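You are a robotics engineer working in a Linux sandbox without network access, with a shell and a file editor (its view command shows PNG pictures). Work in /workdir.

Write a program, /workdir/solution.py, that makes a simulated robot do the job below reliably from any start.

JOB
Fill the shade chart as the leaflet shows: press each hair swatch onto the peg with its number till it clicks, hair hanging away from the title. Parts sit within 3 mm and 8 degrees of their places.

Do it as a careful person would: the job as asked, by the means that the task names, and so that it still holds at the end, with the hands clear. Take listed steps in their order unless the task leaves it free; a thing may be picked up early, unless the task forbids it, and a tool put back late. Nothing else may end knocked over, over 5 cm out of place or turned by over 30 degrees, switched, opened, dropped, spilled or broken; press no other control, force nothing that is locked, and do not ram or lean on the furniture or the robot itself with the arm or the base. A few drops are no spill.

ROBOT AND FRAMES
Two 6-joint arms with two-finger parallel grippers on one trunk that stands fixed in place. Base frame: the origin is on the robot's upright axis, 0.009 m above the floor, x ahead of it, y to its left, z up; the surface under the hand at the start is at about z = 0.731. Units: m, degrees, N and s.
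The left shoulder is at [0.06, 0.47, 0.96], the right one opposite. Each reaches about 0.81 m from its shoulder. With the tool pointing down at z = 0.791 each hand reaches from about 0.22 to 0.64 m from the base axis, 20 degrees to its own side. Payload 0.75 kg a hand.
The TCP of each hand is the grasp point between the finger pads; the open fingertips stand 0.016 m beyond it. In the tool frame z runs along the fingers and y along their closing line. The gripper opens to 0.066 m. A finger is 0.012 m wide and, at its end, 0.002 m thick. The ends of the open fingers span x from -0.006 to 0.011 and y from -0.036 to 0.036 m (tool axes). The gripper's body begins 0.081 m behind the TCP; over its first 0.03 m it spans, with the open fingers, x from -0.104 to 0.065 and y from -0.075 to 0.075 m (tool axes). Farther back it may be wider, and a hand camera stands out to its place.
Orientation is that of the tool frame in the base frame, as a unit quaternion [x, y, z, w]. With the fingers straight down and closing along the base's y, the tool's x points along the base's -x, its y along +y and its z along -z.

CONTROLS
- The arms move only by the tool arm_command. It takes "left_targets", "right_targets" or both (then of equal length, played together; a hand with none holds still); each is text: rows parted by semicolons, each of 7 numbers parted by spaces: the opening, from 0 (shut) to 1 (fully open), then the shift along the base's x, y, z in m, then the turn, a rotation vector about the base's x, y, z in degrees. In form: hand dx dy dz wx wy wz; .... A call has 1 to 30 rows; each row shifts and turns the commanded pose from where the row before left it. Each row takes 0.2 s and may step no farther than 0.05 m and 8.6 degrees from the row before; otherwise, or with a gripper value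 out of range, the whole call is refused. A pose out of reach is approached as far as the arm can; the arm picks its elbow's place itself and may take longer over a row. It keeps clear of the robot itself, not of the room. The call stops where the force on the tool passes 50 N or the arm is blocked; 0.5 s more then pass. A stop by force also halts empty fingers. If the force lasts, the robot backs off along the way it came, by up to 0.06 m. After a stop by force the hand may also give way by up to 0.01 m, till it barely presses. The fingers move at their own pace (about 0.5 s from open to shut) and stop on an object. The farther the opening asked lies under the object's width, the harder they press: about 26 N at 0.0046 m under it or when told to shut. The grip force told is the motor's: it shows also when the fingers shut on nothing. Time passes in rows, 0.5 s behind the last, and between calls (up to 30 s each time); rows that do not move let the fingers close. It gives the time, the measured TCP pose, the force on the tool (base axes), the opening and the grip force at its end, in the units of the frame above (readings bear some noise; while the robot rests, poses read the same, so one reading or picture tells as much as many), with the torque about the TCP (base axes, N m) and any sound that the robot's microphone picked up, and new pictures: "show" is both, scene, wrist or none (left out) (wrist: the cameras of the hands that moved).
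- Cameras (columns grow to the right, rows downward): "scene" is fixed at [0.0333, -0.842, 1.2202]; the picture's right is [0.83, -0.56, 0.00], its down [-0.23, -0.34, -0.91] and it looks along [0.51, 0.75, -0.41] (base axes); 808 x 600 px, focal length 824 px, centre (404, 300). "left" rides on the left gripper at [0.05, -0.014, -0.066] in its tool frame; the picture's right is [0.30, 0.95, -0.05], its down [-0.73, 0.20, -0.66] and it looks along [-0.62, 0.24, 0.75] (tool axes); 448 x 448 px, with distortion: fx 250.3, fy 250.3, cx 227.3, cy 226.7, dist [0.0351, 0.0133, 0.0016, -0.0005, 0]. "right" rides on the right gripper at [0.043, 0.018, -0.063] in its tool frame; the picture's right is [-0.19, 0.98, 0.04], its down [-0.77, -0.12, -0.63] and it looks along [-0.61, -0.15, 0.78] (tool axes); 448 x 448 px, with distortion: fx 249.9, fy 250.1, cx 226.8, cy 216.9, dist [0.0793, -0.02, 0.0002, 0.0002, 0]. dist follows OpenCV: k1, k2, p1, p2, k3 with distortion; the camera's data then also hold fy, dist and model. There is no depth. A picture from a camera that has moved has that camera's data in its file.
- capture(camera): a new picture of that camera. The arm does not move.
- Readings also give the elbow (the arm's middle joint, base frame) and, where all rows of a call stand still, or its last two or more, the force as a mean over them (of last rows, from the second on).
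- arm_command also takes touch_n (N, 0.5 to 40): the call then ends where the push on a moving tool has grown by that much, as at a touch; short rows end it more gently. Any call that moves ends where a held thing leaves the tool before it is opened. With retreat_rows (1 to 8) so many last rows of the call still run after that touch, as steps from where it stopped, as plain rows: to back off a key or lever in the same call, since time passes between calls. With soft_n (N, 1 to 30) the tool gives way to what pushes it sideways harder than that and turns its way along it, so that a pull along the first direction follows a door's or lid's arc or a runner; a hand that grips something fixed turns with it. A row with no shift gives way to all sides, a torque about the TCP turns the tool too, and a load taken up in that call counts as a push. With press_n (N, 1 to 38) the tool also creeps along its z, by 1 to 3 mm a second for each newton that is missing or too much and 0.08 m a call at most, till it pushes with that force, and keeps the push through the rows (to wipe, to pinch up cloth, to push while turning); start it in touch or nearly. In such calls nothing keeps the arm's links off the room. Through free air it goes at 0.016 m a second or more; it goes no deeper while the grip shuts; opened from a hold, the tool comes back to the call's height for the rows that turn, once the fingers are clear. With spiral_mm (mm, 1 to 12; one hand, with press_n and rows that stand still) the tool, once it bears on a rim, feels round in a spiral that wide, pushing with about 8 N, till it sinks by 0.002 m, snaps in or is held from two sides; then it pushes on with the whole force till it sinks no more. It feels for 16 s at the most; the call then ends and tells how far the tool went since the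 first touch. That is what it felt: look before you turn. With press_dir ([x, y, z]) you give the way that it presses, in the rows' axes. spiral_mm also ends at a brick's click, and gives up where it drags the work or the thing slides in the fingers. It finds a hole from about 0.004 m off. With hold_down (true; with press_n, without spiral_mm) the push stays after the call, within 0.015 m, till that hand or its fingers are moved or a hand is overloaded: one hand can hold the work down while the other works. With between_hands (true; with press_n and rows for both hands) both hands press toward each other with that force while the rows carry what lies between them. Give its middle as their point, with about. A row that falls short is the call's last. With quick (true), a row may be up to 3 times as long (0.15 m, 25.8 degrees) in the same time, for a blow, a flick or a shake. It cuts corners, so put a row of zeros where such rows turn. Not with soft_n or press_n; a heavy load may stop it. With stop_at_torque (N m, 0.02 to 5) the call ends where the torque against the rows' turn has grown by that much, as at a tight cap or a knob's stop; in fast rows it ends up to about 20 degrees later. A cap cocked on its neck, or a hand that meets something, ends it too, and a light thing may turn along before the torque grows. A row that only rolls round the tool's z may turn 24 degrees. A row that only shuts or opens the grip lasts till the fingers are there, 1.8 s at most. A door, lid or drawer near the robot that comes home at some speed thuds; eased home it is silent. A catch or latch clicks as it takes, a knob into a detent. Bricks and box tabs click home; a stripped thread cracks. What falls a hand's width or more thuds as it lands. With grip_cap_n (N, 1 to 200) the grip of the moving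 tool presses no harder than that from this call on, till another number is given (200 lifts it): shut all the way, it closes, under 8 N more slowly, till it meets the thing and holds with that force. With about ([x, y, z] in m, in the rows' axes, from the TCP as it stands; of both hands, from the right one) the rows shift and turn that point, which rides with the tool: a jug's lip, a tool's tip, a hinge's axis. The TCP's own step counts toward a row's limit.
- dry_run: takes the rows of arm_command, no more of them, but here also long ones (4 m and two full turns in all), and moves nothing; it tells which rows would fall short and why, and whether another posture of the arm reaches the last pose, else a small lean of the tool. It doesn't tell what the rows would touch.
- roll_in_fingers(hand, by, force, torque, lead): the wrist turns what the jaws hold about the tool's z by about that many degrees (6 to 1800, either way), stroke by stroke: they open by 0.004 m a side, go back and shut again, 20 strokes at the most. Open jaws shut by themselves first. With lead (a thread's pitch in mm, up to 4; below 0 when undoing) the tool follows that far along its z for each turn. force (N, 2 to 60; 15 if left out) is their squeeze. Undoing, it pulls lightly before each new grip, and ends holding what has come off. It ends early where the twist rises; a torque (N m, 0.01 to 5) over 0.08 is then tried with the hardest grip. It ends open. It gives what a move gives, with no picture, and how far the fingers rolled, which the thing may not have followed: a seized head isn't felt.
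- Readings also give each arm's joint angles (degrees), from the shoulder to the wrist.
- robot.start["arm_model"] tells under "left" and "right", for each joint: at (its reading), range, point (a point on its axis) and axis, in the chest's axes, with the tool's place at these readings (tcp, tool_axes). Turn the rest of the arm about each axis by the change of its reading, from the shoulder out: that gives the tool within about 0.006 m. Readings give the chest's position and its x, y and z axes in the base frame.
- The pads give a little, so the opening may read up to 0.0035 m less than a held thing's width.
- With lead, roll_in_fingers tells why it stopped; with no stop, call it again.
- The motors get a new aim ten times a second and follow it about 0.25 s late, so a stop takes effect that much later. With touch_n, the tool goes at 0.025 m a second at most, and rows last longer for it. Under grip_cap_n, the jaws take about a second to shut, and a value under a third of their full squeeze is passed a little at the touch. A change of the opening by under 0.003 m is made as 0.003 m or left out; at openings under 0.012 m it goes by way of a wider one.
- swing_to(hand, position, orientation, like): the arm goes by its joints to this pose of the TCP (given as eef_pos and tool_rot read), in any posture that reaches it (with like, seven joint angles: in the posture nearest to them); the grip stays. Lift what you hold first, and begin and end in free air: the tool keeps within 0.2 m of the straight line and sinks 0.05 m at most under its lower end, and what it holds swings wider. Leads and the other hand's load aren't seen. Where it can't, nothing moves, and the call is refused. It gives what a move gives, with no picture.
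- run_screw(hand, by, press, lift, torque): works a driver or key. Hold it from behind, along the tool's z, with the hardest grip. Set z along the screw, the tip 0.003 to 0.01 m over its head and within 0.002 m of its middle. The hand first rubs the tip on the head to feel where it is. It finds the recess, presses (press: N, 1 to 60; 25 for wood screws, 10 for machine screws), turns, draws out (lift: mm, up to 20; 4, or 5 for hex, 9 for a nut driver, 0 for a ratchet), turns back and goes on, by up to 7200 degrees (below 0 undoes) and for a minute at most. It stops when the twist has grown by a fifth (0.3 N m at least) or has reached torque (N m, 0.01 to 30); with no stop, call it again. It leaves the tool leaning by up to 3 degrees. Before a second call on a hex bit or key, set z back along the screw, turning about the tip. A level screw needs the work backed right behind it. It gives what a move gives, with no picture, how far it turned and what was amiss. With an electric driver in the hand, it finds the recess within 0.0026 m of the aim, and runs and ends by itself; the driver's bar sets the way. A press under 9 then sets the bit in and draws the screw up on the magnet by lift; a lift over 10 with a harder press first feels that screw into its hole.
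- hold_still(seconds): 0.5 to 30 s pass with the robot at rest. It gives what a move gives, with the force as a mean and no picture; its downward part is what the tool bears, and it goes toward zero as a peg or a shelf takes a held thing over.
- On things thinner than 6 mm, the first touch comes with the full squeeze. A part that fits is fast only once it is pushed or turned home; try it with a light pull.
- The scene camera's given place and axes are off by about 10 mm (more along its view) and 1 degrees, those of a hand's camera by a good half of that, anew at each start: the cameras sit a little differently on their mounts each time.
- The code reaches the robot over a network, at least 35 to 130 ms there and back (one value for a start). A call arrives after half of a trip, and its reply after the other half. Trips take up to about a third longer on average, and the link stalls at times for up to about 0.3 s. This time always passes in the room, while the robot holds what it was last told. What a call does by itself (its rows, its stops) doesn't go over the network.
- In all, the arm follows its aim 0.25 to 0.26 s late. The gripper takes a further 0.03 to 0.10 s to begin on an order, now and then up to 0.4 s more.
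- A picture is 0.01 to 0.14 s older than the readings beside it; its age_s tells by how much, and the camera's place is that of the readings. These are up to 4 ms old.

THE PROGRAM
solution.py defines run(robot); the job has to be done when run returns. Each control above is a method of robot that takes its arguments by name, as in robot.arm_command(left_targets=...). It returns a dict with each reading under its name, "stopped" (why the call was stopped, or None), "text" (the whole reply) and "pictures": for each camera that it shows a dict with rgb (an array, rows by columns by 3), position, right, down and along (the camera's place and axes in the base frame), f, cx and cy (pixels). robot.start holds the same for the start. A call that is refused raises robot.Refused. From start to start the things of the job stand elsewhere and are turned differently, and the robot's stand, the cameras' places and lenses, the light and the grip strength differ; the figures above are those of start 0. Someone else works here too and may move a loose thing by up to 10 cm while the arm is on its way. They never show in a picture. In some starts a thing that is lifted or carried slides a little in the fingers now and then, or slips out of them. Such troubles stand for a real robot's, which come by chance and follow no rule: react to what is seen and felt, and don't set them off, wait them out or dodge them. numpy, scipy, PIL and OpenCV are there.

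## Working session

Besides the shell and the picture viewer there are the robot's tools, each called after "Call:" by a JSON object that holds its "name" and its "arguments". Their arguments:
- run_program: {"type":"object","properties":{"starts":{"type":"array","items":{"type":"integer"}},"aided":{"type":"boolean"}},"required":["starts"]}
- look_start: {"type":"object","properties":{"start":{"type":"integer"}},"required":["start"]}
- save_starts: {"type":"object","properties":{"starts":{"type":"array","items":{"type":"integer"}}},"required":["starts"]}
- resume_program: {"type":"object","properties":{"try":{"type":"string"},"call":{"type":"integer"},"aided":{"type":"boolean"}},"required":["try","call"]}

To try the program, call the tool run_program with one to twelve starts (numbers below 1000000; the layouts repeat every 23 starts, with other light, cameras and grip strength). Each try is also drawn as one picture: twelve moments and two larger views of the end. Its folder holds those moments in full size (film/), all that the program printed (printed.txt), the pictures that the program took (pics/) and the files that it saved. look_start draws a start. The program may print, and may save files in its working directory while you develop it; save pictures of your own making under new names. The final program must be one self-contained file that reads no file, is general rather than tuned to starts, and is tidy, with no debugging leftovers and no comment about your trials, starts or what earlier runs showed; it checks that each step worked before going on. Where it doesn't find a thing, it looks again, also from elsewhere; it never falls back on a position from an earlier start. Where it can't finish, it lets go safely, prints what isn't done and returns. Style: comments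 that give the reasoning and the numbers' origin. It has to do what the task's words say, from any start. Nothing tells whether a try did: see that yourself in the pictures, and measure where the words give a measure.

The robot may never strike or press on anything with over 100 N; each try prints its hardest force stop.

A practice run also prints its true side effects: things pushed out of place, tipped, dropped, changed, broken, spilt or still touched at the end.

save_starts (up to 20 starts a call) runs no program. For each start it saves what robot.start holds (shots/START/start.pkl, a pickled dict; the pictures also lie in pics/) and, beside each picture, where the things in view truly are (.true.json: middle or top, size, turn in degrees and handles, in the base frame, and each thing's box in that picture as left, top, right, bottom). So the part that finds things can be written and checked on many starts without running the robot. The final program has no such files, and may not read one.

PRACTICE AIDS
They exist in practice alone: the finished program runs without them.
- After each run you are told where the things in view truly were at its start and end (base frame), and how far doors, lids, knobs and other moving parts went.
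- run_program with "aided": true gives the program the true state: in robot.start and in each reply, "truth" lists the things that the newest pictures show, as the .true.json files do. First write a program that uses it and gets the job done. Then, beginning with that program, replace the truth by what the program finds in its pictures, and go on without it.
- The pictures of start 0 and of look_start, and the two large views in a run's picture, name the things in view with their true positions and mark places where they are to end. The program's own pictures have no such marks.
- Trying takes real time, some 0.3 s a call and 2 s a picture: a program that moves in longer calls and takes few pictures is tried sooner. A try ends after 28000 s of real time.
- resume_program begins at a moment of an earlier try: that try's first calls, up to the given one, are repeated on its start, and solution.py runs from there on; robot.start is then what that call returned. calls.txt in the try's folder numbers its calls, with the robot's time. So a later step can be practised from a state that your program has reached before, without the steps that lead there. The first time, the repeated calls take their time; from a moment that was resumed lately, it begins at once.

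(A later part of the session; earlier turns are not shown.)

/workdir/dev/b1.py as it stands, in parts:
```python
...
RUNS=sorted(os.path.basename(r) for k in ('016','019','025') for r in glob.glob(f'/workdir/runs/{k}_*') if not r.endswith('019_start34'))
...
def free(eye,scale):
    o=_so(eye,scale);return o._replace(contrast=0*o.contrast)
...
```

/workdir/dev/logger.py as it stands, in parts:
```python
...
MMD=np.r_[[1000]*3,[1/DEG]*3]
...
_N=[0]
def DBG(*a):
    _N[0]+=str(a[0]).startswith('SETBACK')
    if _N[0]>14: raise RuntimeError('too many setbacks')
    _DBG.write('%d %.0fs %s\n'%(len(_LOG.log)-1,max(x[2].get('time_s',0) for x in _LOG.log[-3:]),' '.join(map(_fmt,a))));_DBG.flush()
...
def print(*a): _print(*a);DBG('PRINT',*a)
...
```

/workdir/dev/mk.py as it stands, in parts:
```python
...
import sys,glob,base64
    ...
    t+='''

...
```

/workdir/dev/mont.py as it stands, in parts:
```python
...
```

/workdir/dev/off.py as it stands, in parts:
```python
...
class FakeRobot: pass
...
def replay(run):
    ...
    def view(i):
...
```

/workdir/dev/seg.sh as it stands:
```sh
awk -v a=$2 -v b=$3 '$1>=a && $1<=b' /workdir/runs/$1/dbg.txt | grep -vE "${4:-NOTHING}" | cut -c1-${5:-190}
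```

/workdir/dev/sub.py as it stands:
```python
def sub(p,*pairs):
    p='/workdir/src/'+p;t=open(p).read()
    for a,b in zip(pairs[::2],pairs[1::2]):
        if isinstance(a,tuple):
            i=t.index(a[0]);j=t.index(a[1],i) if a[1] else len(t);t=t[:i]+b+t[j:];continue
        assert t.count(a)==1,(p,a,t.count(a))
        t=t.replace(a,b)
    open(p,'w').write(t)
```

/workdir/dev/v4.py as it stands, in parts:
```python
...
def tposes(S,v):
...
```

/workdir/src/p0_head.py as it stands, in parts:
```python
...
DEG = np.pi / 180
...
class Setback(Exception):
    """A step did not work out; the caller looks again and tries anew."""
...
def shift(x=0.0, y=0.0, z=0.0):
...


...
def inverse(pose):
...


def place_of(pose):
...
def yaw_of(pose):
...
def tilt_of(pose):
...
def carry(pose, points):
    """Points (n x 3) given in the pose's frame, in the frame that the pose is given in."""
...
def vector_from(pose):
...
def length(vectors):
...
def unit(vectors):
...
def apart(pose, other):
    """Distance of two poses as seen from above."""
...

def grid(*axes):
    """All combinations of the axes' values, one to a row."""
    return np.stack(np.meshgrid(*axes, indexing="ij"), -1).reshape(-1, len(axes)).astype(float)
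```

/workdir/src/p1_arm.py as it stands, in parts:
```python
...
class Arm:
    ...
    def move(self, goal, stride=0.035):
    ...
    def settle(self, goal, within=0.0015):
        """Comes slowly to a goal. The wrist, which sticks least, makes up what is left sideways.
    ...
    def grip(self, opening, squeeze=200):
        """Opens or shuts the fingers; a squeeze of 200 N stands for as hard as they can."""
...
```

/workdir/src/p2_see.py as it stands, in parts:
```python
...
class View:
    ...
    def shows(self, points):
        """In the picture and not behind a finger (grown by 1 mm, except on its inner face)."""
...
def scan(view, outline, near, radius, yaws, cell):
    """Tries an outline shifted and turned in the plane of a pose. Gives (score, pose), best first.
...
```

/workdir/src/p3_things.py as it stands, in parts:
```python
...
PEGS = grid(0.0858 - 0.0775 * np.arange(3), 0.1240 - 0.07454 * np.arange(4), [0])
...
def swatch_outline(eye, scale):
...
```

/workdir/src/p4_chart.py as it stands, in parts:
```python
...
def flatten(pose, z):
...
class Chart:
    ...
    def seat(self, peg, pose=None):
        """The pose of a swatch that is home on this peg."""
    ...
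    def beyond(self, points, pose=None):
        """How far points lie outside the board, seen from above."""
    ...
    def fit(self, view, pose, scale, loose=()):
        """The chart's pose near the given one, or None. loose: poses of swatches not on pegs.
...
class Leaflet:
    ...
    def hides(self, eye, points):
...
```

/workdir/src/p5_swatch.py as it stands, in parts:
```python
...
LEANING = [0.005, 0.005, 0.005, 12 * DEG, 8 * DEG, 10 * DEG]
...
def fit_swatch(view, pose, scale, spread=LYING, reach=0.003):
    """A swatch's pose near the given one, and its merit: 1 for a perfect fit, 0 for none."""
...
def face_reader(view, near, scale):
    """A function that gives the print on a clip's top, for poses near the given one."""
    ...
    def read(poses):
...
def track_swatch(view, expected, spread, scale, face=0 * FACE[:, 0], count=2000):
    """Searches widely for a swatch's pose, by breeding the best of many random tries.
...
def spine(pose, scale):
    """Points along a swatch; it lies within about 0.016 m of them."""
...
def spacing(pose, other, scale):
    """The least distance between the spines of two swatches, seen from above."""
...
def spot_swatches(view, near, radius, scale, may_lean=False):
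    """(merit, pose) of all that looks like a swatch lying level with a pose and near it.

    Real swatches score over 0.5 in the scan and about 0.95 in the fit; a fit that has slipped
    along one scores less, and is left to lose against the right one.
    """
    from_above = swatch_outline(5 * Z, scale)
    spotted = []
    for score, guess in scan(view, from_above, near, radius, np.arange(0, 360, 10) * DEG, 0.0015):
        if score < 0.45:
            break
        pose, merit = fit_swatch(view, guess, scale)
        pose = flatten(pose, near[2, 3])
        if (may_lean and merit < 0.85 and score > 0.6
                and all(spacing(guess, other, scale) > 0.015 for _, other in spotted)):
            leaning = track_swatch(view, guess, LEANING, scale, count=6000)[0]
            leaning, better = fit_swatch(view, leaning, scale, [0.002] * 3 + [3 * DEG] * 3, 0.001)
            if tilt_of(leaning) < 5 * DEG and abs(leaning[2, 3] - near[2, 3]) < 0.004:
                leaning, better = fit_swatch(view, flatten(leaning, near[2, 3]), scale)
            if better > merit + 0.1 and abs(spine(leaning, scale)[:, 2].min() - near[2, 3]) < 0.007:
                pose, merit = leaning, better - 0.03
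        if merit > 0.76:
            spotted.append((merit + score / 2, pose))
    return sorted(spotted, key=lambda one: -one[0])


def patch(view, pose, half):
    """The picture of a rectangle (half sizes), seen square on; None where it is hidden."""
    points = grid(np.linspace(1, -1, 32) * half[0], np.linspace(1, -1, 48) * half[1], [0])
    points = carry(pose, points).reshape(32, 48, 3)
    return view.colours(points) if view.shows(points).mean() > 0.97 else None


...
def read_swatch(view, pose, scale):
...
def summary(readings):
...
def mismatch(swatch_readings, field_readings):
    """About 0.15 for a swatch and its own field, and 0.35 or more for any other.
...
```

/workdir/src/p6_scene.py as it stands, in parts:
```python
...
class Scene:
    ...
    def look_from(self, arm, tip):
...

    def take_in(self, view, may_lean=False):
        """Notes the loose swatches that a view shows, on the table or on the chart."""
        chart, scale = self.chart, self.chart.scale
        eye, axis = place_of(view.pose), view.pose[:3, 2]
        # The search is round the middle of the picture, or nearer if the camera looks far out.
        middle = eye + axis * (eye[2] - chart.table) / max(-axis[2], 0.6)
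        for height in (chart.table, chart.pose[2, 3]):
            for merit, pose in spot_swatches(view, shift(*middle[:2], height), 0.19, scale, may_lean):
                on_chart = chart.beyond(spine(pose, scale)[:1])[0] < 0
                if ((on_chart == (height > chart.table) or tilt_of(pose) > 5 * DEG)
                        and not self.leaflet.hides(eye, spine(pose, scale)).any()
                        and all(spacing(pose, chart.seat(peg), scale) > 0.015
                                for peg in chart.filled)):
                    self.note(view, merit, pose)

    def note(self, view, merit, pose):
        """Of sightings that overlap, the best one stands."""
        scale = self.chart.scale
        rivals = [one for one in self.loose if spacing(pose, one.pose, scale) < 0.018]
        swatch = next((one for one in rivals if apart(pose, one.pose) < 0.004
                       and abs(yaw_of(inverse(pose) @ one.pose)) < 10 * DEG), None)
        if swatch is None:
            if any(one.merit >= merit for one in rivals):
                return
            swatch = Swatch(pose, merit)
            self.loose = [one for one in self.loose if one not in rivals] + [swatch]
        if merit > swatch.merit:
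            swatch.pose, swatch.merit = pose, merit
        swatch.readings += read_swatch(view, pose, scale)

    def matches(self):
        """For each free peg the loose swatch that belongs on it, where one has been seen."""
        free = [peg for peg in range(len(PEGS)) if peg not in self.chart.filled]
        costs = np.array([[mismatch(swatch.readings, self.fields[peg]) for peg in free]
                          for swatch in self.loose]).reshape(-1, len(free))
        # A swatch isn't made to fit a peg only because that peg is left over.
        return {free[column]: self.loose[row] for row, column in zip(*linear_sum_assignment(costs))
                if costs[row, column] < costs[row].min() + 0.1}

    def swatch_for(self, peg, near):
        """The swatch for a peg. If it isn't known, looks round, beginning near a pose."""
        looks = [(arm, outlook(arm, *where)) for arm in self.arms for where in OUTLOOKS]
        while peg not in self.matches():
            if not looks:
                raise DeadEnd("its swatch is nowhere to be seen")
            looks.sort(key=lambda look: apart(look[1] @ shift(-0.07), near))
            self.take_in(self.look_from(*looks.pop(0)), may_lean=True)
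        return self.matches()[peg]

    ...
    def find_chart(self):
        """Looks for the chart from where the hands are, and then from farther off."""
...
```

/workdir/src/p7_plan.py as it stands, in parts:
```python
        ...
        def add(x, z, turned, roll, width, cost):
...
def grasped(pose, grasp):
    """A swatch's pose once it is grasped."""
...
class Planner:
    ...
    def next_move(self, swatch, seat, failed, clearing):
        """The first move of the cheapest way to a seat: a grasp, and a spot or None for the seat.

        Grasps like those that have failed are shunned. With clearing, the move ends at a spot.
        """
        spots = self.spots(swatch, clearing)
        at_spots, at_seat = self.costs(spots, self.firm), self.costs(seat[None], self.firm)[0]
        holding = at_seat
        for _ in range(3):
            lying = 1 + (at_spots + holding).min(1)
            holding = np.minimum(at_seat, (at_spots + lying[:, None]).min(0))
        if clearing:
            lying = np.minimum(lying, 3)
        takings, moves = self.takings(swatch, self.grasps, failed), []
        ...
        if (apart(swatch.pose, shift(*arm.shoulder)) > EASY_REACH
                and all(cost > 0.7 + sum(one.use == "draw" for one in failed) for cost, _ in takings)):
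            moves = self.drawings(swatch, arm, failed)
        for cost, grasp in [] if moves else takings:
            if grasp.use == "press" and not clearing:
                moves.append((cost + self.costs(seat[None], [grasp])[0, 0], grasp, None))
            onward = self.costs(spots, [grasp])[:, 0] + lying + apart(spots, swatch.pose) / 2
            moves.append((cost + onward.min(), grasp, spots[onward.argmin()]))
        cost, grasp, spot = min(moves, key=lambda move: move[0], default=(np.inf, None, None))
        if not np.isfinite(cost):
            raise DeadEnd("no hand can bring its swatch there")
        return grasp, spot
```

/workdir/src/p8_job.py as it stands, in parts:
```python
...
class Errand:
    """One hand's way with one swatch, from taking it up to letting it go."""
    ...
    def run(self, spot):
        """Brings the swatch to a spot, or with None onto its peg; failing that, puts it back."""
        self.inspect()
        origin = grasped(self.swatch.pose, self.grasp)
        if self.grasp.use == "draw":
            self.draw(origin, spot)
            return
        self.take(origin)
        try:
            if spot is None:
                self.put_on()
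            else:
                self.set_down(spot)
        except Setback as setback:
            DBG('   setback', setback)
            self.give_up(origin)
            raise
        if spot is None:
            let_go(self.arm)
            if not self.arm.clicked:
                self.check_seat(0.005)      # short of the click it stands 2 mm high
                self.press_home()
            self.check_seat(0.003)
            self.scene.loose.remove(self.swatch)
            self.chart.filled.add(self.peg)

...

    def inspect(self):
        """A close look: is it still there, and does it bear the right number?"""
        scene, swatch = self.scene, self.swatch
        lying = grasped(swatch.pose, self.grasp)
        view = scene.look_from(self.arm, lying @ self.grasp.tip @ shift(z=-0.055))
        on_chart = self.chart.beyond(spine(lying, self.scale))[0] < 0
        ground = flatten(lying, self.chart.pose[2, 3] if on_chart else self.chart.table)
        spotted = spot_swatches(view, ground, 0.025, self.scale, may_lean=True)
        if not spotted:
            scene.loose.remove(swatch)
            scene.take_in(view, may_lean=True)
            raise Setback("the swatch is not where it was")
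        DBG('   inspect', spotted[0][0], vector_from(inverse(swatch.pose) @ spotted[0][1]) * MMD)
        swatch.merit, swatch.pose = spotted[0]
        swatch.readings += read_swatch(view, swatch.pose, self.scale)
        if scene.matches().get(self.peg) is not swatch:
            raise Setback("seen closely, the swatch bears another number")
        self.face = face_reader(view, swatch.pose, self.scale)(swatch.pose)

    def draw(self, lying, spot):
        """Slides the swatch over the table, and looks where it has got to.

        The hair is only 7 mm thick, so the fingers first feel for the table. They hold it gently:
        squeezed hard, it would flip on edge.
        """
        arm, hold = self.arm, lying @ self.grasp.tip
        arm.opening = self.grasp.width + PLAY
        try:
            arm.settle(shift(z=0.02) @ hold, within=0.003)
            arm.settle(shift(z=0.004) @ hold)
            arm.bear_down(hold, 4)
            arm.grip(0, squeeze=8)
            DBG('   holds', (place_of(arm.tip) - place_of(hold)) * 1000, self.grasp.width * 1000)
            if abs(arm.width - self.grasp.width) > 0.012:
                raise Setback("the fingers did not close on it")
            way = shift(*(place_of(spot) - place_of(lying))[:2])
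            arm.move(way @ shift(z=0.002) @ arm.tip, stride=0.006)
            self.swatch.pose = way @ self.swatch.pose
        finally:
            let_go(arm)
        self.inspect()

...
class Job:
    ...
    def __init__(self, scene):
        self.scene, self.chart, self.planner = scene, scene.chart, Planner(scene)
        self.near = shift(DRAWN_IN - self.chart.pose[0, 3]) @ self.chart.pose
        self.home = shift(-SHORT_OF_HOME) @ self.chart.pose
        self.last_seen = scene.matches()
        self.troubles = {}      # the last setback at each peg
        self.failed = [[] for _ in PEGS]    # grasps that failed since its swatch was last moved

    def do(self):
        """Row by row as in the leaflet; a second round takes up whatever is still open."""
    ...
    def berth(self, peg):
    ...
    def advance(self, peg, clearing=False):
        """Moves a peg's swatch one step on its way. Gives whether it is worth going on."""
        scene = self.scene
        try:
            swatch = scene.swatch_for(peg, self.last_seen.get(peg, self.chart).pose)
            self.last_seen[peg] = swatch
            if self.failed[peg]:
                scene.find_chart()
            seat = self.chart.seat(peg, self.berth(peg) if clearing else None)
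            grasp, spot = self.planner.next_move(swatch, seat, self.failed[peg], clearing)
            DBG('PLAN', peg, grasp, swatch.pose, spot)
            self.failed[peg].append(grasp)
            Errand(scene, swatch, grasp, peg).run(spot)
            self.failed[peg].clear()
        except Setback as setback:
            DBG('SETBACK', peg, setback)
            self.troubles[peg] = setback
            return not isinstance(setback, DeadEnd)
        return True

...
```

```bash
cd /workdir && cat dev/b2.py; cat /tmp/an.py; cat dev/off.py; cat dev/v8.py
```

```text
"""all candidates of take_in"""
exec(open('/workdir/dev/b1.py').read().split("_so=")[0])
out=[]
for run in RUNS[int(sys.argv[1])::2]:
    S=replay(run);sc=S.chart.scale;ch=S.chart
    for i in S.caps[:170:2]:
        v=S.view(i)
        if v.chart is not None: ch.pose=v.chart
        if v.width<.06: continue
        P=np.array(tposes(S,v)+[shift(9)]);eye,axis=place_of(v.pose),v.pose[:3,2]
        mid=eye+axis*(eye[2]-ch.table)/max(-axis[2],.6)
        for h in (ch.table,ch.pose[2,3]):
            for s,q in scan(v,swatch_outline(5*Z,sc),shift(*mid[:2],h),.19,np.arange(0,360,10)*DEG,.0015):
                if s<.45: break
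                f,m=fit_swatch(v,q,sc);f=flatten(f,h)
                on=ch.beyond(spine(f,sc)[:1])[0]<0
                if m<.5 or on!=(h>ch.table) or S.leaflet.hides(eye,spine(f,sc)).any(): continue
                r=read_swatch(v,f,sc);mm=np.array([mismatch(r,F) for F in S.fields]);k=mm.argmin()
                num=r[0].number@unit(summary(S.fields[k])[0]) if r else 0
                j=apart(P,f).argmin()
                out.append([RUNS.index(run),i,*f[:2,3],on,length(place_of(f)-eye),s,m,mm[k],np.sort(mm)[1],num,length(r[0].number) if r else 0,apart(P[j],f)*1000,abs(yaw_of(inverse(f)@P[j]))/DEG,spacing(P,f,sc).min()*1000,k,yaw_of(f)])
np.save(f'/tmp/b2_{sys.argv[1]}.npy',np.array(out,float))
import numpy as np
np.set_printoptions(precision=2,suppress=True,linewidth=200)
R=np.vstack([np.load(f'/tmp/b2_{k}.npy') for k in (0,1)]);print(len(R))
real=(R[:,12]<5)&(R[:,13]<10);over=~real&(R[:,14]<15);ghost=~real&~over
for n,k in (('real',real),('overlap',over),('ghost',ghost)):
    r=R[k];print(n,len(r))
    for nm,x in (('score',r[:,6]),('merit',r[:,7]),('mis',r[:,8]),('num',r[:,10]),('q',r[:,6]+r[:,7]-np.minimum(r[:,8],.5))): print('   ',nm,np.percentile(x,[0,1,5,10,50,90,99,100]))
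print()
s,m,mis,num,leg=R[:,6],R[:,7],R[:,8],R[:,10],R[:,11]
def rule(n,k): print(n,'real %.3f'%k[real].mean(),'near %.3f'%k[real&(R[:,5]<.2)].mean(),'overlap',k[over].sum(),'ghost',k[ghost].sum(),'on chart',k[ghost&(R[:,4]>0)].sum())
rule('old',m>.76)
for t in (1.1,1.15,1.2,1.25): rule('m+s/2>%g'%t,m+s/2>t)
for t in (1.0,1.05,1.1,1.15,1.2): rule('m+s-mis>%g'%t,m+s-np.minimum(mis,.5)>t)
for t in (1.6,1.7,1.8,1.9): rule('m+s+num/2>%g'%t,m+s+np.maximum(num,.3)/2>t)
q=m+s-np.minimum(mis,.5)
print(R[ghost&(q>1.0)][:,:16])
print('=====')
for b in (.55,.6,.65):
  for t in (1.15,1.18,1.2,1.23): rule('b%g t%g'%(b,t),m+s/2+np.maximum(num-b,0)>t)
q=m+s/2+np.maximum(num-.6,0)
print(R[over&(q>1.18)][:,:16]);print('missed near');print(R[real&(q<1.18)&(R[:,5]<.22)][:,:16])
for t in (.45,.5,.55): print(t,(s>t).sum(),((s>t)&real&(q>1.18)).sum())
import sys,pickle,glob,json,time,os
sys.path.insert(0,'/workdir/dev')
from mont import mont
for f in sorted(glob.glob('/workdir/src/p*.py')): exec(compile(open(f).read(),f,'exec'))
np.set_printoptions(precision=2,suppress=True,linewidth=220)
class FakeRobot: pass
def load(run):
    L=pickle.load(open(f'{run}/log.pkl','rb'))
    for n,k,d in L:
        for p in (d.get('pictures') or {}).values(): p['rgb']=cv2.imdecode(p['rgb'],1)
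    return L
def survey(s):
    L=load(f'/workdir/runs/006_start{s}');r=FakeRobot();r.start=L[0][2]
    arms={h:Arm(r,h) for h in ('left','right')};V=[]
    for n,k,d in L[1:]:
        if n=='capture':
            V.append(View(d['pictures'][k['camera']],arms[k['camera']]));V[-1].truth=d['truth']
        else:
            for a in arms.values(): a.read(d)
    return arms,V,r.start['truth'],L
STARTS=[1,2,3,4,5,6,7,8,9,10,11,23]
def calibrated(s):
    arms,V,truth,L=survey(s);P,pose,scale=pickle.load(open('/workdir/dev/cal.pkl','rb'))[s]
    for h,a in arms.items(): a.__dict__.update(P[h])
    for v in V: v.locate()
    chart=Chart();chart.pose,chart.scale=pose,scale
    return arms,V,chart,truth,L
MMD=np.r_[[1000]*3,[1/DEG]*3]
def replay(run):
    run=glob.glob(f'/workdir/runs/{run}')[0]
    L=pickle.load(open(f'{run}/log.pkl','rb'));r=FakeRobot();r.start=L[0][2];S=Scene(r)
    P,S.chart.pose,S.chart.scale,*rest=pickle.load(open(f'{run}/cal.pkl','rb'))
    for a in S.arms: a.__dict__.update(P[a.side])
    S.leaflet=Leaflet.__new__(Leaflet);S.leaflet.__dict__.update(rest[0]);S.fields=[[Reading(*f,1000.)] for f in rest[1]]
    S.log=L;S.caps=[i for i,x in enumerate(L) if x[0]=='capture' and x[1]['camera']!='scene']
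    if 'truth' in r.start:
        c=[t for t in r.start['truth'] if t['name']=='shade chart'][0]
        S.G=S.chart.pose@inverse(level(*c['centre'][:2],c['foot_top_z'][0]+.016*S.chart.scale,(c['yaw']+90)*DEG))
    def view(i):
        h=L[i][1]['camera'];a=S.arms[h=='right'];j=i
        while h+'_eef_pos' not in L[j][2]: j-=1
        a.read(L[j][2]);p=dict(L[i][2]['pictures'][h]);p['rgb']=cv2.imdecode(p['rgb'],1);v=View(p,a);v.truth=L[i][2].get('truth')
        c=[t for t in v.truth or [] if t['name']=='shade chart']
        v.chart=flatten(S.G@level(*c[0]['centre'],(c[0]['yaw']+90)*DEG),S.chart.pose[2,3]) if c else None
        return v
    S.view=view
    return S
def draw(v,fits=(),k=1):
    im=cv2.resize(v.picture['rgb'][...,::-1].astype(np.uint8),None,fx=k,fy=k,interpolation=cv2.INTER_CUBIC)
    for f in fits:
        for u,s,g in zip(v.pixels(carry(f.pose,f.outline.points)),f.seen,f.found):
            cv2.circle(im,tuple(((u+.5)*k-.5).round().astype(int).tolist()),1,(0,255,0) if g else (0,0,255) if s else (255,128,0),-1)
    return im[::-1,::-1].copy()
import sys,pickle,cv2,numpy as np
sys.path.insert(0,'/workdir/dev')
from mont import mont
L=pickle.load(open(sys.argv[1]+'/log.pkl','rb'));ims=[];lab=[]
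for a in sys.argv[2:]:
    lo,hi=map(int,(a+'-'+a).split('-')[:2])
    for i in range(lo,hi+1):
        if L[i][0]=='capture':
            p=list(L[i][2]['pictures'].values())[0];ims.append(cv2.imdecode(p['rgb'],1)[::-1,::-1,::-1].copy());lab.append(str(i))
mont(ims,4,'/workdir/v/m.png',lab)
```

```bash
cd /workdir && grep -E "PLAN|SETBACK|SLIDE|review|bearings" runs/025_start34/dbg.txt | cut -c1-150; cat dev/v4.py | head -40
```

```text
54 72s bearings <533 58 754 6d> 1.02 13 [0, 1, 2, 3, 4, 5, 6, 7, 8, 9, 10, 11]
63 120s PLAN 3 L(0,5) <526 259 737 13d> <480 320 737 -30d>
74 142s PLAN 9 L(180,-10) <293 161 737 -148d> <375 280 737 180d>
85 160s SLIDE L(0,10,DRAW-69) R(0,10,DRAW-69)
106 202s PLAN 0 R(180,15) <520 -159 737 -157d> <313 -13 754 7d>
118 227s PLAN 0 L(0,0) <314 -11 754 7d> None
144 277s PLAN 1 R(10,40,DRAW-30) <751 -235 737 -10d> <689 -256 737 -10d>
157 303s PLAN 1 R(0,25) <687 -252 738 -5d> <313 -13 754 7d>
170 324s PLAN 1 L(0,0) <314 -13 754 7d> None
205 382s PLAN 2 R(10,30,DRAW-22) <673 -150 737 -7d> <615 -180 737 -7d>
208 391s SETBACK 2 the swatch is not where it was
216 410s SETBACK 2 no hand can bring its swatch there
216 410s PLAN 3 L(0,0) <481 319 737 -30d> <313 -13 754 7d>
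228 430s PLAN 3 R(0,10) <312 -15 754 7d> None
272 505s review [94.9 87.2 95.5]
277 513s SETBACK 2 no hand can bring its swatch there
283 527s review [95.7 91.5 95.5]
283 527s PLAN 4 R(0,0) <353 -243 737 -155d> <312 -13 754 6d>
296 556s PLAN 4 L(0,0) <313 -12 754 6d> None
323 604s PLAN 5 R(0,0) <482 -210 737 -12d> <312 -13 754 7d>
335 626s PLAN 5 L(0,0) <313 -12 754 7d> None
363 675s PLAN 6 L(180,0) <467 420 737 166d> None
391 724s PLAN 7 L(180,-10) <602 382 737 -145d> None
424 790s review [96.5 89.6 94.4 94.7 92.2 90.7  0. ]
433 820s SLIDE L(0,10,DRAW-69) R(0,10,DRAW-69)
446 852s SETBACK slide stopped in row 18 (right hand): the held thing left the tool; the commanded pose is now the measured one
454 864s PLAN 8 R(0,0) <558 -245 737 37d> <305 -0 737 0d>
467 889s PLAN 8 L(0,0) <306 1 737 0d> None
494 935s PLAN 9 L(180,-5) <375 280 737 -180d> None
515 968s PLAN 10 L(180,0) <570 301 737 160d> None
543 1019s PLAN 11 L(0,-5) <357 343 737 16d> <305 40 737 0d>
559 1048s PLAN 11 R(0,5) <305 40 737 0d> None
586 1096s review [97.6 87.3 90.  95.  92.3 97.6  0.  96.2 92.3 90.   0. ]
595 1124s SLIDE L(0,10,DRAW-69) R(0,10,DRAW-69)
618 1173s PLAN 2 R(0,40) <708 -224 737 -3d> <550 -240 737 90d>
630 1197s PLAN 2 R(180,-25) <549 -240 737 90d> None
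675 1279s review [96.9 90.4 91.4 97.6 97.3 86.1 97.6  0.  97.  89.9 88.   0. ]
684 1309s SLIDE L(0,10,DRAW-69) R(0,10,DRAW-69)
exec(open('/workdir/dev/off.py').read())
def tposes(S,v):
    out=[]
    for t in v.truth:
        if 'swatch' in t['name']:
            p=S.G@level(*t['centre'][:2],t['foot_top_z'][0],(t['yaw']+90)*DEG)@shift(.024*S.chart.scale)
            out.append(p)
    return out
if __name__=='__main__':
  for run in ('012_start0','012_start6','012_start2'):
    S=replay(run)
    ii=sorted({int(l.split()[0]) for l in open(f'/workdir/runs/{run}/dbg.txt') if 'setback the chart' in l})
    for i in ii[::max(1,len(ii)//14)]:
        v=S.view(i);o=chart_outline(S.chart.scale)
        if v.chart is None: print(i,'nochart');continue
        for sw in tposes(S,v): o=select(o,~swatch_blocks(sw,S.chart.scale,place_of(v.pose),carry(v.chart,o.points)))
        st=None
        for r in (12,8):
            f=fit_outline(v,lambda e:o,v.chart,[.02]*3+[3*DEG]*3,r,st);st=f.pose
        print(run,i,'%.2f'%support(f),f.found.sum(),f.seen.sum(),vector_from(inverse(v.chart)@f.pose)*MMD)
```

```bash
cd /workdir && cp -r src src_bak4 && cat > /tmp/e.py <<'EOF'
exec(open('/workdir/dev/sub.py').read())
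sub('p5_swatch.py',
('    """(merit, pose) of all that looks like a swatch','    from_above ='),
'''    """(merit, pose) of all that may be a swatch lying level with a pose and near it.

    Real swatches score over 0.5 in the scan, and mostly about 0.95 in the fit.
    """
''',
'        if score < 0.45:','        if score < 0.5:',
'''                and all(spacing(guess, other, scale) > 0.015 for _, other in spotted)):
''','''                and all(spacing(guess, other, scale) > 0.015 for good, other in spotted if good > 1)):
''',
('        if merit > 0.76:','def patch'),
'''        if merit > 0.5:
            spotted.append((merit + score / 2, pose))
    return spotted


''')
sub('p6_scene.py',
('    def take_in(self','    def note('),
'''    def sightings(self, view, middle, radius, may_lean):
        """(merit, pose) of the loose swatches round a place, on table or chart; best first.

        A real one has a merit of about 1.35, while print and pegs reach up to 1.15. A clip that is
        as bright as the table gets no more than that, but one of the chart's numbers vouches for it.
        """
        chart, scale, eye = self.chart, self.chart.scale, place_of(view.pose)
        numbers = unit(np.array([summary(field)[0] for field in self.fields]))
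        found = []
        for height in (chart.table, chart.pose[2, 3]):
            ground = shift(*middle[:2], height)
            for merit, pose in spot_swatches(view, ground, radius, scale, may_lean):
                for reading in read_swatch(view, pose, scale):
                    merit += max((numbers @ reading.number).max() - 0.6, 0)
                on_chart = chart.beyond(spine(pose, scale))[0] < 0
                if (merit > 1.19 and (on_chart == (height > chart.table) or tilt_of(pose) > 5 * DEG)
                        and not self.leaflet.hides(eye, spine(pose, scale)).any()
                        and all(spacing(pose, chart.seat(peg), scale) > 0.015
                                for peg in chart.filled)):
                    found.append((merit, pose))
        return sorted(found, key=lambda one: -one[0])

    def take_in(self, view, may_lean=False):
        """Notes the loose swatches that a view shows."""
        eye, axis = place_of(view.pose), view.pose[:3, 2]
        # The search is round the middle of the picture, or nearer if the camera looks far out.
        middle = eye + axis * (eye[2] - self.chart.table) / max(-axis[2], 0.6)
        for merit, pose in self.sightings(view, middle, 0.19, may_lean):
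            self.note(view, merit, pose)

''',
('        free = [peg for peg','    def swatch_for'),
'''        free = [peg for peg in range(len(PEGS)) if peg not in self.chart.filled]
        costs = np.array([[mismatch(swatch.readings, field) for field in self.fields]
                          for swatch in self.loose]).reshape(-1, len(PEGS))
        # A swatch isn't made to fit a peg only because that peg is left over.
        return {free[column]: self.loose[row]
                for row, column in zip(*linear_sum_assignment(costs[:, free]))
                if costs[row, free[column]] < costs[row].min() + 0.1}

''')
EOF
python3 /tmp/e.py; sed -n '/def spot_swatches/,/^def patch/p' src/p5_swatch.py
```

```text
def spot_swatches(view, near, radius, scale, may_lean=False):
    """(merit, pose) of all that may be a swatch lying level with a pose and near it.

    Real swatches score over 0.5 in the scan, and mostly about 0.95 in the fit.
    """
    from_above = swatch_outline(5 * Z, scale)
    spotted = []
    for score, guess in scan(view, from_above, near, radius, np.arange(0, 360, 10) * DEG, 0.0015):
        if score < 0.5:
            break
        pose, merit = fit_swatch(view, guess, scale)
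        pose = flatten(pose, near[2, 3])
        if (may_lean and merit < 0.85 and score > 0.6
                and all(spacing(guess, other, scale) > 0.015 for good, other in spotted if good > 1)):
            leaning = track_swatch(view, guess, LEANING, scale, count=6000)[0]
            leaning, better = fit_swatch(view, leaning, scale, [0.002] * 3 + [3 * DEG] * 3, 0.001)
            if tilt_of(leaning) < 5 * DEG and abs(leaning[2, 3] - near[2, 3]) < 0.004:
                leaning, better = fit_swatch(view, flatten(leaning, near[2, 3]), scale)
            if better > merit + 0.1 and abs(spine(leaning, scale)[:, 2].min() - near[2, 3]) < 0.007:
                pose, merit = leaning, better - 0.03
        if merit > 0.5:
            spotted.append((merit + score / 2, pose))
    return spotted


def patch(view, pose, half):
```

```bash
cd /workdir && cat > /tmp/e.py <<'EOF'
exec(open('/workdir/dev/sub.py').read())
sub('p5_swatch.py',
('def spot_swatches','def patch'),
'''def guess_swatches(view, near, radius, scale):
    """(score, pose) of what may be swatches lying level with a pose; real ones score over 0.5."""
    yaws = np.arange(0, 360, 10) * DEG
    guesses = scan(view, swatch_outline(5 * Z, scale), near, radius, yaws, 0.0015)
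    return [(score, pose) for score, pose in guesses if score > 0.5]


def fit_loose_swatch(view, guess, scale, may_lean):
    """Like fit_swatch, for one that rests at the guess's height. It leans only if it has to."""
    pose, merit = fit_swatch(view, guess, scale)
    pose = flatten(pose, guess[2, 3])
    if may_lean and merit < 0.85:
        leaning = track_swatch(view, guess, LEANING, scale, count=6000)[0]
        leaning, better = fit_swatch(view, leaning, scale, [0.002] * 3 + [3 * DEG] * 3, 0.001)
        if tilt_of(leaning) < 5 * DEG and abs(leaning[2, 3] - guess[2, 3]) < 0.004:
            leaning, better = fit_swatch(view, flatten(leaning, guess[2, 3]), scale)
        if better > merit + 0.1 and abs(spine(leaning, scale)[:, 2].min() - guess[2, 3]) < 0.007:
            return leaning, better - 0.03
    return pose, merit


''')
sub('p6_scene.py',
('    def sightings(self','    def take_in('),
'''    def can_lie(self, pose, eye):
        """Whether a loose swatch can lie there: borne by the table, or in part by the chart; not on
        a filled peg; and not where the leaflet, with its pictures of swatches, is in the way."""
        chart, points = self.chart, spine(pose, self.chart.scale)
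        outside = chart.beyond(points) > 0
        if tilt_of(pose) < 5 * DEG and (outside == (pose[2, 3] > chart.table + 0.008)).all():
            return False
        return (not self.leaflet.hides(eye, points).any()
                and all(spacing(pose, chart.seat(peg), chart.scale) > 0.015 for peg in chart.filled))

    def sightings(self, view, middle, radius, may_lean):
        """(merit, pose) of the loose swatches round a place, best first.

        A real one has a merit of about 1.35, while print and pegs reach up to 1.15. A clip that is
        as bright as the table gets no more, but one of the chart's numbers on it vouches for it.
        """
        scale, eye, found = self.chart.scale, place_of(view.pose), []
        numbers = unit(np.array([summary(field)[0] for field in self.fields]))
        for height in (self.chart.table, self.chart.pose[2, 3]):
            for score, guess in guess_swatches(view, shift(*middle[:2], height), radius, scale):
                if not self.can_lie(guess, eye):
                    continue
                alone = all(spacing(guess, other, scale) > 0.015 for _, other in found)
                pose, merit = fit_loose_swatch(view, guess, scale,
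                                               may_lean and alone and score > 0.6)
                merit += score / 2
                for reading in read_swatch(view, pose, scale):
                    merit += max((numbers @ reading.number).max() - 0.6, 0)
                if merit > 1.19 and self.can_lie(pose, eye):
                    found.append((merit, pose))
        return sorted(found, key=lambda one: -one[0])

''')
sub('p8_job.py',
('    def inspect(self):','    def draw('),
'''    def inspect(self):
        """A close look: is it still there, and does it bear the right number?"""
        scene, swatch, known = self.scene, self.swatch, self.swatch.pose
        over = grasped(known, self.grasp) @ self.grasp.tip @ shift(z=-0.055)
        view = scene.look_from(self.arm, over)
        found = scene.sightings(view, place_of(known), 0.025, may_lean=True)
        if not found:
            scene.loose.remove(swatch)
            scene.take_in(view, may_lean=True)
            raise Setback("the swatch is not where it was")
        DBG('   inspect', found[0][0], vector_from(inverse(known) @ found[0][1]) * MMD)
        swatch.merit, swatch.pose = found[0]
        swatch.readings += read_swatch(view, swatch.pose, self.scale)
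        self.face = face_reader(view, swatch.pose, self.scale)(swatch.pose)
        if scene.matches().get(self.peg) is not swatch:
            raise Setback("seen closely, the swatch bears another number")

''',
'''        self.inspect()
        origin = grasped(self.swatch.pose, self.grasp)
''','''        planned = self.swatch.pose
        self.inspect()
        origin = grasped(self.swatch.pose, self.grasp)
        if apart(planned, origin) > 0.012 or abs(yaw_of(inverse(planned) @ origin)) > 15 * DEG:
            raise Setback("the swatch lies otherwise than planned for")
''',
'''            arm.settle(shift(z=0.004) @ hold)
''','''            arm.settle(shift(z=0.004) @ hold)
            if apart(arm.tip, hold) > 0.008:
                raise Setback("the fingers do not get there")
''',
'''            grasp, spot = self.planner.next_move(swatch, seat, self.failed[peg], clearing)
''','''            grasp, spot = self.planner.next_move(swatch, seat, self.failed[peg], clearing)
            if grasp is None:
                scene.loose.remove(swatch)      # it may be a false sighting, so it is sought anew
                raise Setback("no hand can bring its swatch there")
''')
sub('p7_plan.py',
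('        cost, grasp, spot = min(moves','\n\n\n'),
'''        cost, grasp, spot = min(moves, key=lambda move: move[0], default=(np.inf, None, None))
        return (grasp, spot) if np.isfinite(cost) else (None, None)''',
'''        Grasps like those that have failed are shunned. With clearing, the move ends at a spot.
''','''        Grasps like those that have failed are shunned. With clearing, the move ends at a spot.
        Where there is no way, the grasp is None.
''')
EOF
python3 /tmp/e.py; grep -n "next_move\|DeadEnd" src/*.py dev/pl1.py | cut -c1-160
cat > dev/b3.py <<'EOF'
"""sightings: recall and ghosts"""
exec(open('/workdir/dev/b1.py').read().split("_so=")[0])
tot=np.zeros(4)
for run in RUNS[int(sys.argv[1])::2]:
    S=replay(run);sc=S.chart.scale;ch=S.chart;n=np.zeros(4);t=time.time();k=0
    for i in S.caps[:170:3]:
        v=S.view(i)
        if v.chart is not None: ch.pose=v.chart
        if v.width<.06: continue
        P=np.array(tposes(S,v)+[shift(9)]);eye,axis=place_of(v.pose),v.pose[:3,2]
        mid=eye+axis*(eye[2]-ch.table)/max(-axis[2],.6);k+=1
        ch.filled={p for p in range(12) if apart(P,ch.seat(p)).min()<.008}
        F=S.sightings(v,mid,.19,True);hit=set()
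        for m,f in F:
            j=apart(P,f).argmin()
            if apart(P[j],f)<.006 and abs(yaw_of(inverse(f)@P[j]))<10*DEG: hit.add(j)
            elif spacing(P,f,sc).min()<.015:
                if spacing(P,f,sc).argmin() not in hit: n[2]+=1;print('  overlap',run,i,round(m,2),place_of(f),tilt_of(f)/DEG)
            else: n[3]+=1;print('  ghost',run,i,round(m,2),place_of(f),tilt_of(f)/DEG)
        for j,p in enumerate(P[:-1]):
            if p[2,3]<ch.table+.008 and length(place_of(p)-eye)<.3 and np.abs(place_of(p)-mid)[:2].max()<.18 and v.shows(carry(p,swatch_outline(5*Z,sc).points)).all(): n[0]+=1;n[1]+=j in hit
    print(run,n,'%.1fs/view'%((time.time()-t)/k),flush=True);tot+=n
print(tot)
EOF
(OMP_NUM_THREADS=1 python3 dev/b3.py 0 > /tmp/b3_0.txt 2>&1 &) ; OMP_NUM_THREADS=1 timeout 570 python3 dev/b3.py 1 > /tmp/b3_1.txt 2>&1; cat /tmp/b3_?.txt
```

```text
src/p0_head.py:21:class DeadEnd(Setback):
src/p6_scene.py:214:                raise DeadEnd("its swatch is nowhere to be seen")
src/p6_scene.py:239:        raise DeadEnd("the chart is nowhere to be seen")
src/p7_plan.py:140:    def next_move(self, swatch, seat, failed, clearing):
src/p8_job.py:295:            grasp, spot = self.planner.next_move(swatch, seat, self.failed[peg], clearing)
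src/p8_job.py:306:            return not isinstance(setback, DeadEnd)
dev/pl1.py:15:            g,spot=P.next_move(w,ch.seat(k,work if k<8 else home),[],True);w.pose=spot;out.append('clear%d:%s'%(k,gs(g)));n+=1
dev/pl1.py:21:            try: g,spot=P.next_move(w,ch.seat(k),[],False)
016_start0 [8. 8. 0. 0.] 1.9s/view
016_start2 [18. 18.  0.  0.] 1.5s/view
  overlap 019_start1 247 1.48 [0.59 0.27 0.74] 1.113865359683368
019_start1 [20. 20.  1.  0.] 1.6s/view
019_start3 [13. 13.  0.  0.] 1.6s/view
019_start7 [17. 17.  0.  0.] 1.8s/view
025_start23 [15. 15.  0.  0.] 2.1s/view
025_start34 [17. 17.  0.  0.] 1.6s/view
025_start57 [18. 18.  0.  0.] 1.6s/view
016_start11 [21. 21.  0.  0.] 1.5s/view
  ghost 016_start29 27 1.21 [ 0.66 -0.03  0.75] 23.857142148002612
016_start29 [19. 19.  0.  1.] 1.7s/view
019_start27 [16. 16.  0.  0.] 1.9s/view
019_start5 [6. 6. 0. 0.] 1.6s/view
025_start10 [13. 12.  0.  0.] 1.6s/view
  ghost 025_start25 380 1.21 [0.49 0.06 0.73] 0.0
025_start25 [8. 8. 0. 1.] 1.4s/view
025_start52 [18. 18.  0.  0.] 1.9s/view
  ghost 025_start8 15 1.22 [ 0.65 -0.11  0.75] 30.51700560562563
025_start8 [13. 13.  0.  1.] 1.5s/view
[114. 113.   0.   3.]
```

```bash
cd /workdir && sleep 20; tail -4 /tmp/b3_0.txt; cat > /tmp/t.py <<'EOF'
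exec(open('/workdir/dev/b1.py').read().split("_so=")[0])
S=replay('019_start1');v=S.view(247);S.chart.pose=v.chart if v.chart is not None else S.chart.pose
for p in tposes(S,v): print(place_of(p)*1000,yaw_of(p)/DEG)
for m,p in S.sightings(v,np.array([.59,.27]),.03,True): print(m,place_of(p)*1000,yaw_of(p)/DEG)
EOF
python3 /tmp/t.py; bash dev/seg.sh 019_start1 240 262 'approach|settle'
```

```text
025_start34 [17. 17.  0.  0.] 1.6s/view
025_start57 [18. 18.  0.  0.] 1.6s/view
025_start9 [20. 20.  0.  0.] 1.9s/view
[146. 146.   1.   0.]
[464.52 181.9  755.95] 2.151705270607769
[467.73 102.91 755.95] 2.151705270607769
[469.94  23.91 755.95] 2.151705270607769
[472.16 -55.53 755.95] 1.151705270607769
[382.52 179.68 755.95] 2.151705270607769
[373.36 280.86 737.95] -161.84829472939222
[ 690.21 -265.15  737.95] -166.84829472939222
[ 306.84 -226.97  737.95] 170.15170527060778
[542.31 264.66 737.95] 1.151705270607769
[595.28 269.03 737.95] 174.15170527060775
[414.04 354.87 737.95] 23.151705270607764
[ 645.06 -253.19  737.95] -34.84829472939223
240 444s     ['heard: snap']
240 444s    pressed 18 [-0.4 -0.4  0.2 -0.1 -0.2  0.1]
242 446s    grip 38.1 37.9
244 450s    grip 66 65.9
245 450s    chart [ 0.5 -0.4 -0.1  0.3  0.1  0.1]
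245 450s    seated 0.99 [-0.2 -0.3 -0.1  0.1 -0.2 -0.2]
245 450s PLAN 5 L(180,0) <374 282 739 -162d> None
247 452s    inspect 1.43 [-0.1  0.6  0.   0.   0.  -0.1]
251 459s    grip 0 25.1
255 468s    in_hand 0.885 [-1.4 -0.1 -0.5  0.1  0.8 -0. ]
255 468s    chart [-0.2  0.3  0.3  0.   0.1 -0.1]
257 470s    in_hand 0.889 [ 0.   0.  -0.   0.  -0.1 -0. ]
257 470s    chart [-0.2 -0.2  0.3 -0.1  0.2 -0. ]
259 475s    pressed 8 [-0.3 -0.1  0.7 -0.2  0.1  0. ]
260 478s     ['heard: snap']
260 478s    pressed 18 [ 0.  -0.2 -0.4 -0.2  0.1  0.2]
262 481s    grip 38.1 37.9
```

```bash
cd /workdir && python3 dev/mk.py && grep -n "def sightings\|def can_lie\|def fit_loose_swatch\|otherwise than planned" solution.py && sed -i 's/            try: g,spot=P.next_move(w,ch.seat(k),\[\],False)/            try: g,spot=P.next_move(w,ch.seat(k),[],False);assert g/' dev/pl1.py && sed -n '/    def draw(/,/    def take(/p' src/p8_job.py
```

```text
924:def fit_loose_swatch(view, guess, scale, may_lean):
1149:    def can_lie(self, pose, eye):
1159:    def sightings(self, view, middle, radius, may_lean):
1479:            raise Setback("the swatch lies otherwise than planned for")
    def draw(self, lying, spot):
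        """Slides the swatch over the table, and looks where it has got to.

        The hair is only 7 mm thick, so the fingers first feel for the table. They hold it gently:
        squeezed hard, it would flip on edge.
        """
        arm, hold = self.arm, lying @ self.grasp.tip
        arm.opening = self.grasp.width + PLAY
        try:
            arm.settle(shift(z=0.02) @ hold, within=0.003)
            arm.settle(shift(z=0.004) @ hold)
            if apart(arm.tip, hold) > 0.008:
                raise Setback("the fingers do not get there")
            arm.bear_down(hold, 4)
            arm.grip(0, squeeze=8)
            DBG('   holds', (place_of(arm.tip) - place_of(hold)) * 1000, self.grasp.width * 1000)
            if abs(arm.width - self.grasp.width) > 0.012:
                raise Setback("the fingers did not close on it")
            way = shift(*(place_of(spot) - place_of(lying))[:2])
            arm.move(way @ shift(z=0.002) @ arm.tip, stride=0.006)
            self.swatch.pose = way @ self.swatch.pose
        finally:
            let_go(arm)
        self.inspect()

    def take(self, lying):
```

```bash
cd /workdir && cat > /tmp/e.py <<'EOF'
exec(open('/workdir/dev/sub.py').read())
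sub('p0_head.py',
'''def grid(*axes):''','''def alike(pose, other, distance=0.012, angle=15 * DEG):
    return apart(pose, other) < distance and abs(yaw_of(inverse(pose) @ other)) < angle


def grid(*axes):''')
sub('p6_scene.py',
('        swatch = next((one for one in rivals if apart','        if swatch is None:'),
'''        swatch = next((one for one in rivals if alike(pose, one.pose, 0.004, 10 * DEG)), None)
''')
sub('p8_job.py',
('        planned = self.swatch.pose\n','        if self.grasp.use == "draw"'),
'''        planned = self.swatch.pose
        self.inspect()
        if not alike(planned, self.swatch.pose):
            raise Setback("the swatch lies otherwise than was planned for")
        origin = grasped(self.swatch.pose, self.grasp)
''',
('        self.troubles = {}      #','\n    def do('),
'''        self.troubles = {}      # the setback at each peg whose last step failed
        self.tried = [[] for _ in PEGS]     # since its last good step: (swatch's pose, grasp)
''',
('            if self.failed[peg]:\n','        except Setback as setback:\n            DBG(\'SETBACK\', peg'),
'''            if self.troubles.pop(peg, None):
                scene.find_chart()
            seat = self.chart.seat(peg, self.berth(peg) if clearing else None)
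            failed = [grasp for pose, grasp in self.tried[peg] if alike(pose, swatch.pose)]
            grasp, spot = self.planner.next_move(swatch, seat, failed, clearing)
            if grasp is None:
                scene.loose.remove(swatch)      # it may be a false sighting, so it is sought anew
                raise Setback("no hand can bring its swatch there")
            DBG('PLAN', peg, grasp, swatch.pose, spot)
            self.tried[peg].append((swatch.pose, grasp))
            Errand(scene, swatch, grasp, peg).run(spot)
            self.tried[peg].clear()
''')
EOF
python3 /tmp/e.py; sed -n '/    def advance(/,/    def move_chart(/p' src/p8_job.py
cat > dev/x8.py <<'EOF'
# injected drops while a swatch is carried
_rng=[None]
_carry=Errand.carry_over
_drive=drive
_left=[5]
def _c(self,pose):
    global drive
    if _rng[0] is None: _rng[0]=np.random.default_rng(int(abs(self.chart.scale)*1e6))
    if _left[0] and _rng[0].random()<0.25:
        def d(paths,*a,**k):
            arm,tips=next(iter(paths.items()))
            if arm is not self.arm or len(tips)<5: return _drive(paths,*a,**k)
            _left[0]-=1
            _drive({arm:tips[:max(1,int(len(tips)*_rng[0].random()**0.6)+1)]})
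            arm.grip(arm.width+0.006);arm.grip(0)
            DBG('SETBACK injected drop',arm.tip);_N[0]-=2
            raise Setback('the held thing left the tool')
        drive=d
    try: _carry(self,pose)
    finally: drive=_drive
Errand.carry_over=_c
EOF
python3 dev/mk.py dev/x8.py
```

```text
    def advance(self, peg, clearing=False):
        """Moves a peg's swatch one step on its way. Gives whether it is worth going on."""
        scene = self.scene
        try:
            swatch = scene.swatch_for(peg, self.last_seen.get(peg, self.chart).pose)
            self.last_seen[peg] = swatch
            if self.troubles.pop(peg, None):
                scene.find_chart()
            seat = self.chart.seat(peg, self.berth(peg) if clearing else None)
            failed = [grasp for pose, grasp in self.tried[peg] if alike(pose, swatch.pose)]
            grasp, spot = self.planner.next_move(swatch, seat, failed, clearing)
            if grasp is None:
                scene.loose.remove(swatch)      # it may be a false sighting, so it is sought anew
                raise Setback("no hand can bring its swatch there")
            DBG('PLAN', peg, grasp, swatch.pose, spot)
            self.tried[peg].append((swatch.pose, grasp))
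            Errand(scene, swatch, grasp, peg).run(spot)
            self.tried[peg].clear()
        except Setback as setback:
            DBG('SETBACK', peg, setback)
            self.troubles[peg] = setback
            return not isinstance(setback, DeadEnd)
        return True

    def move_chart(self, goal):
```

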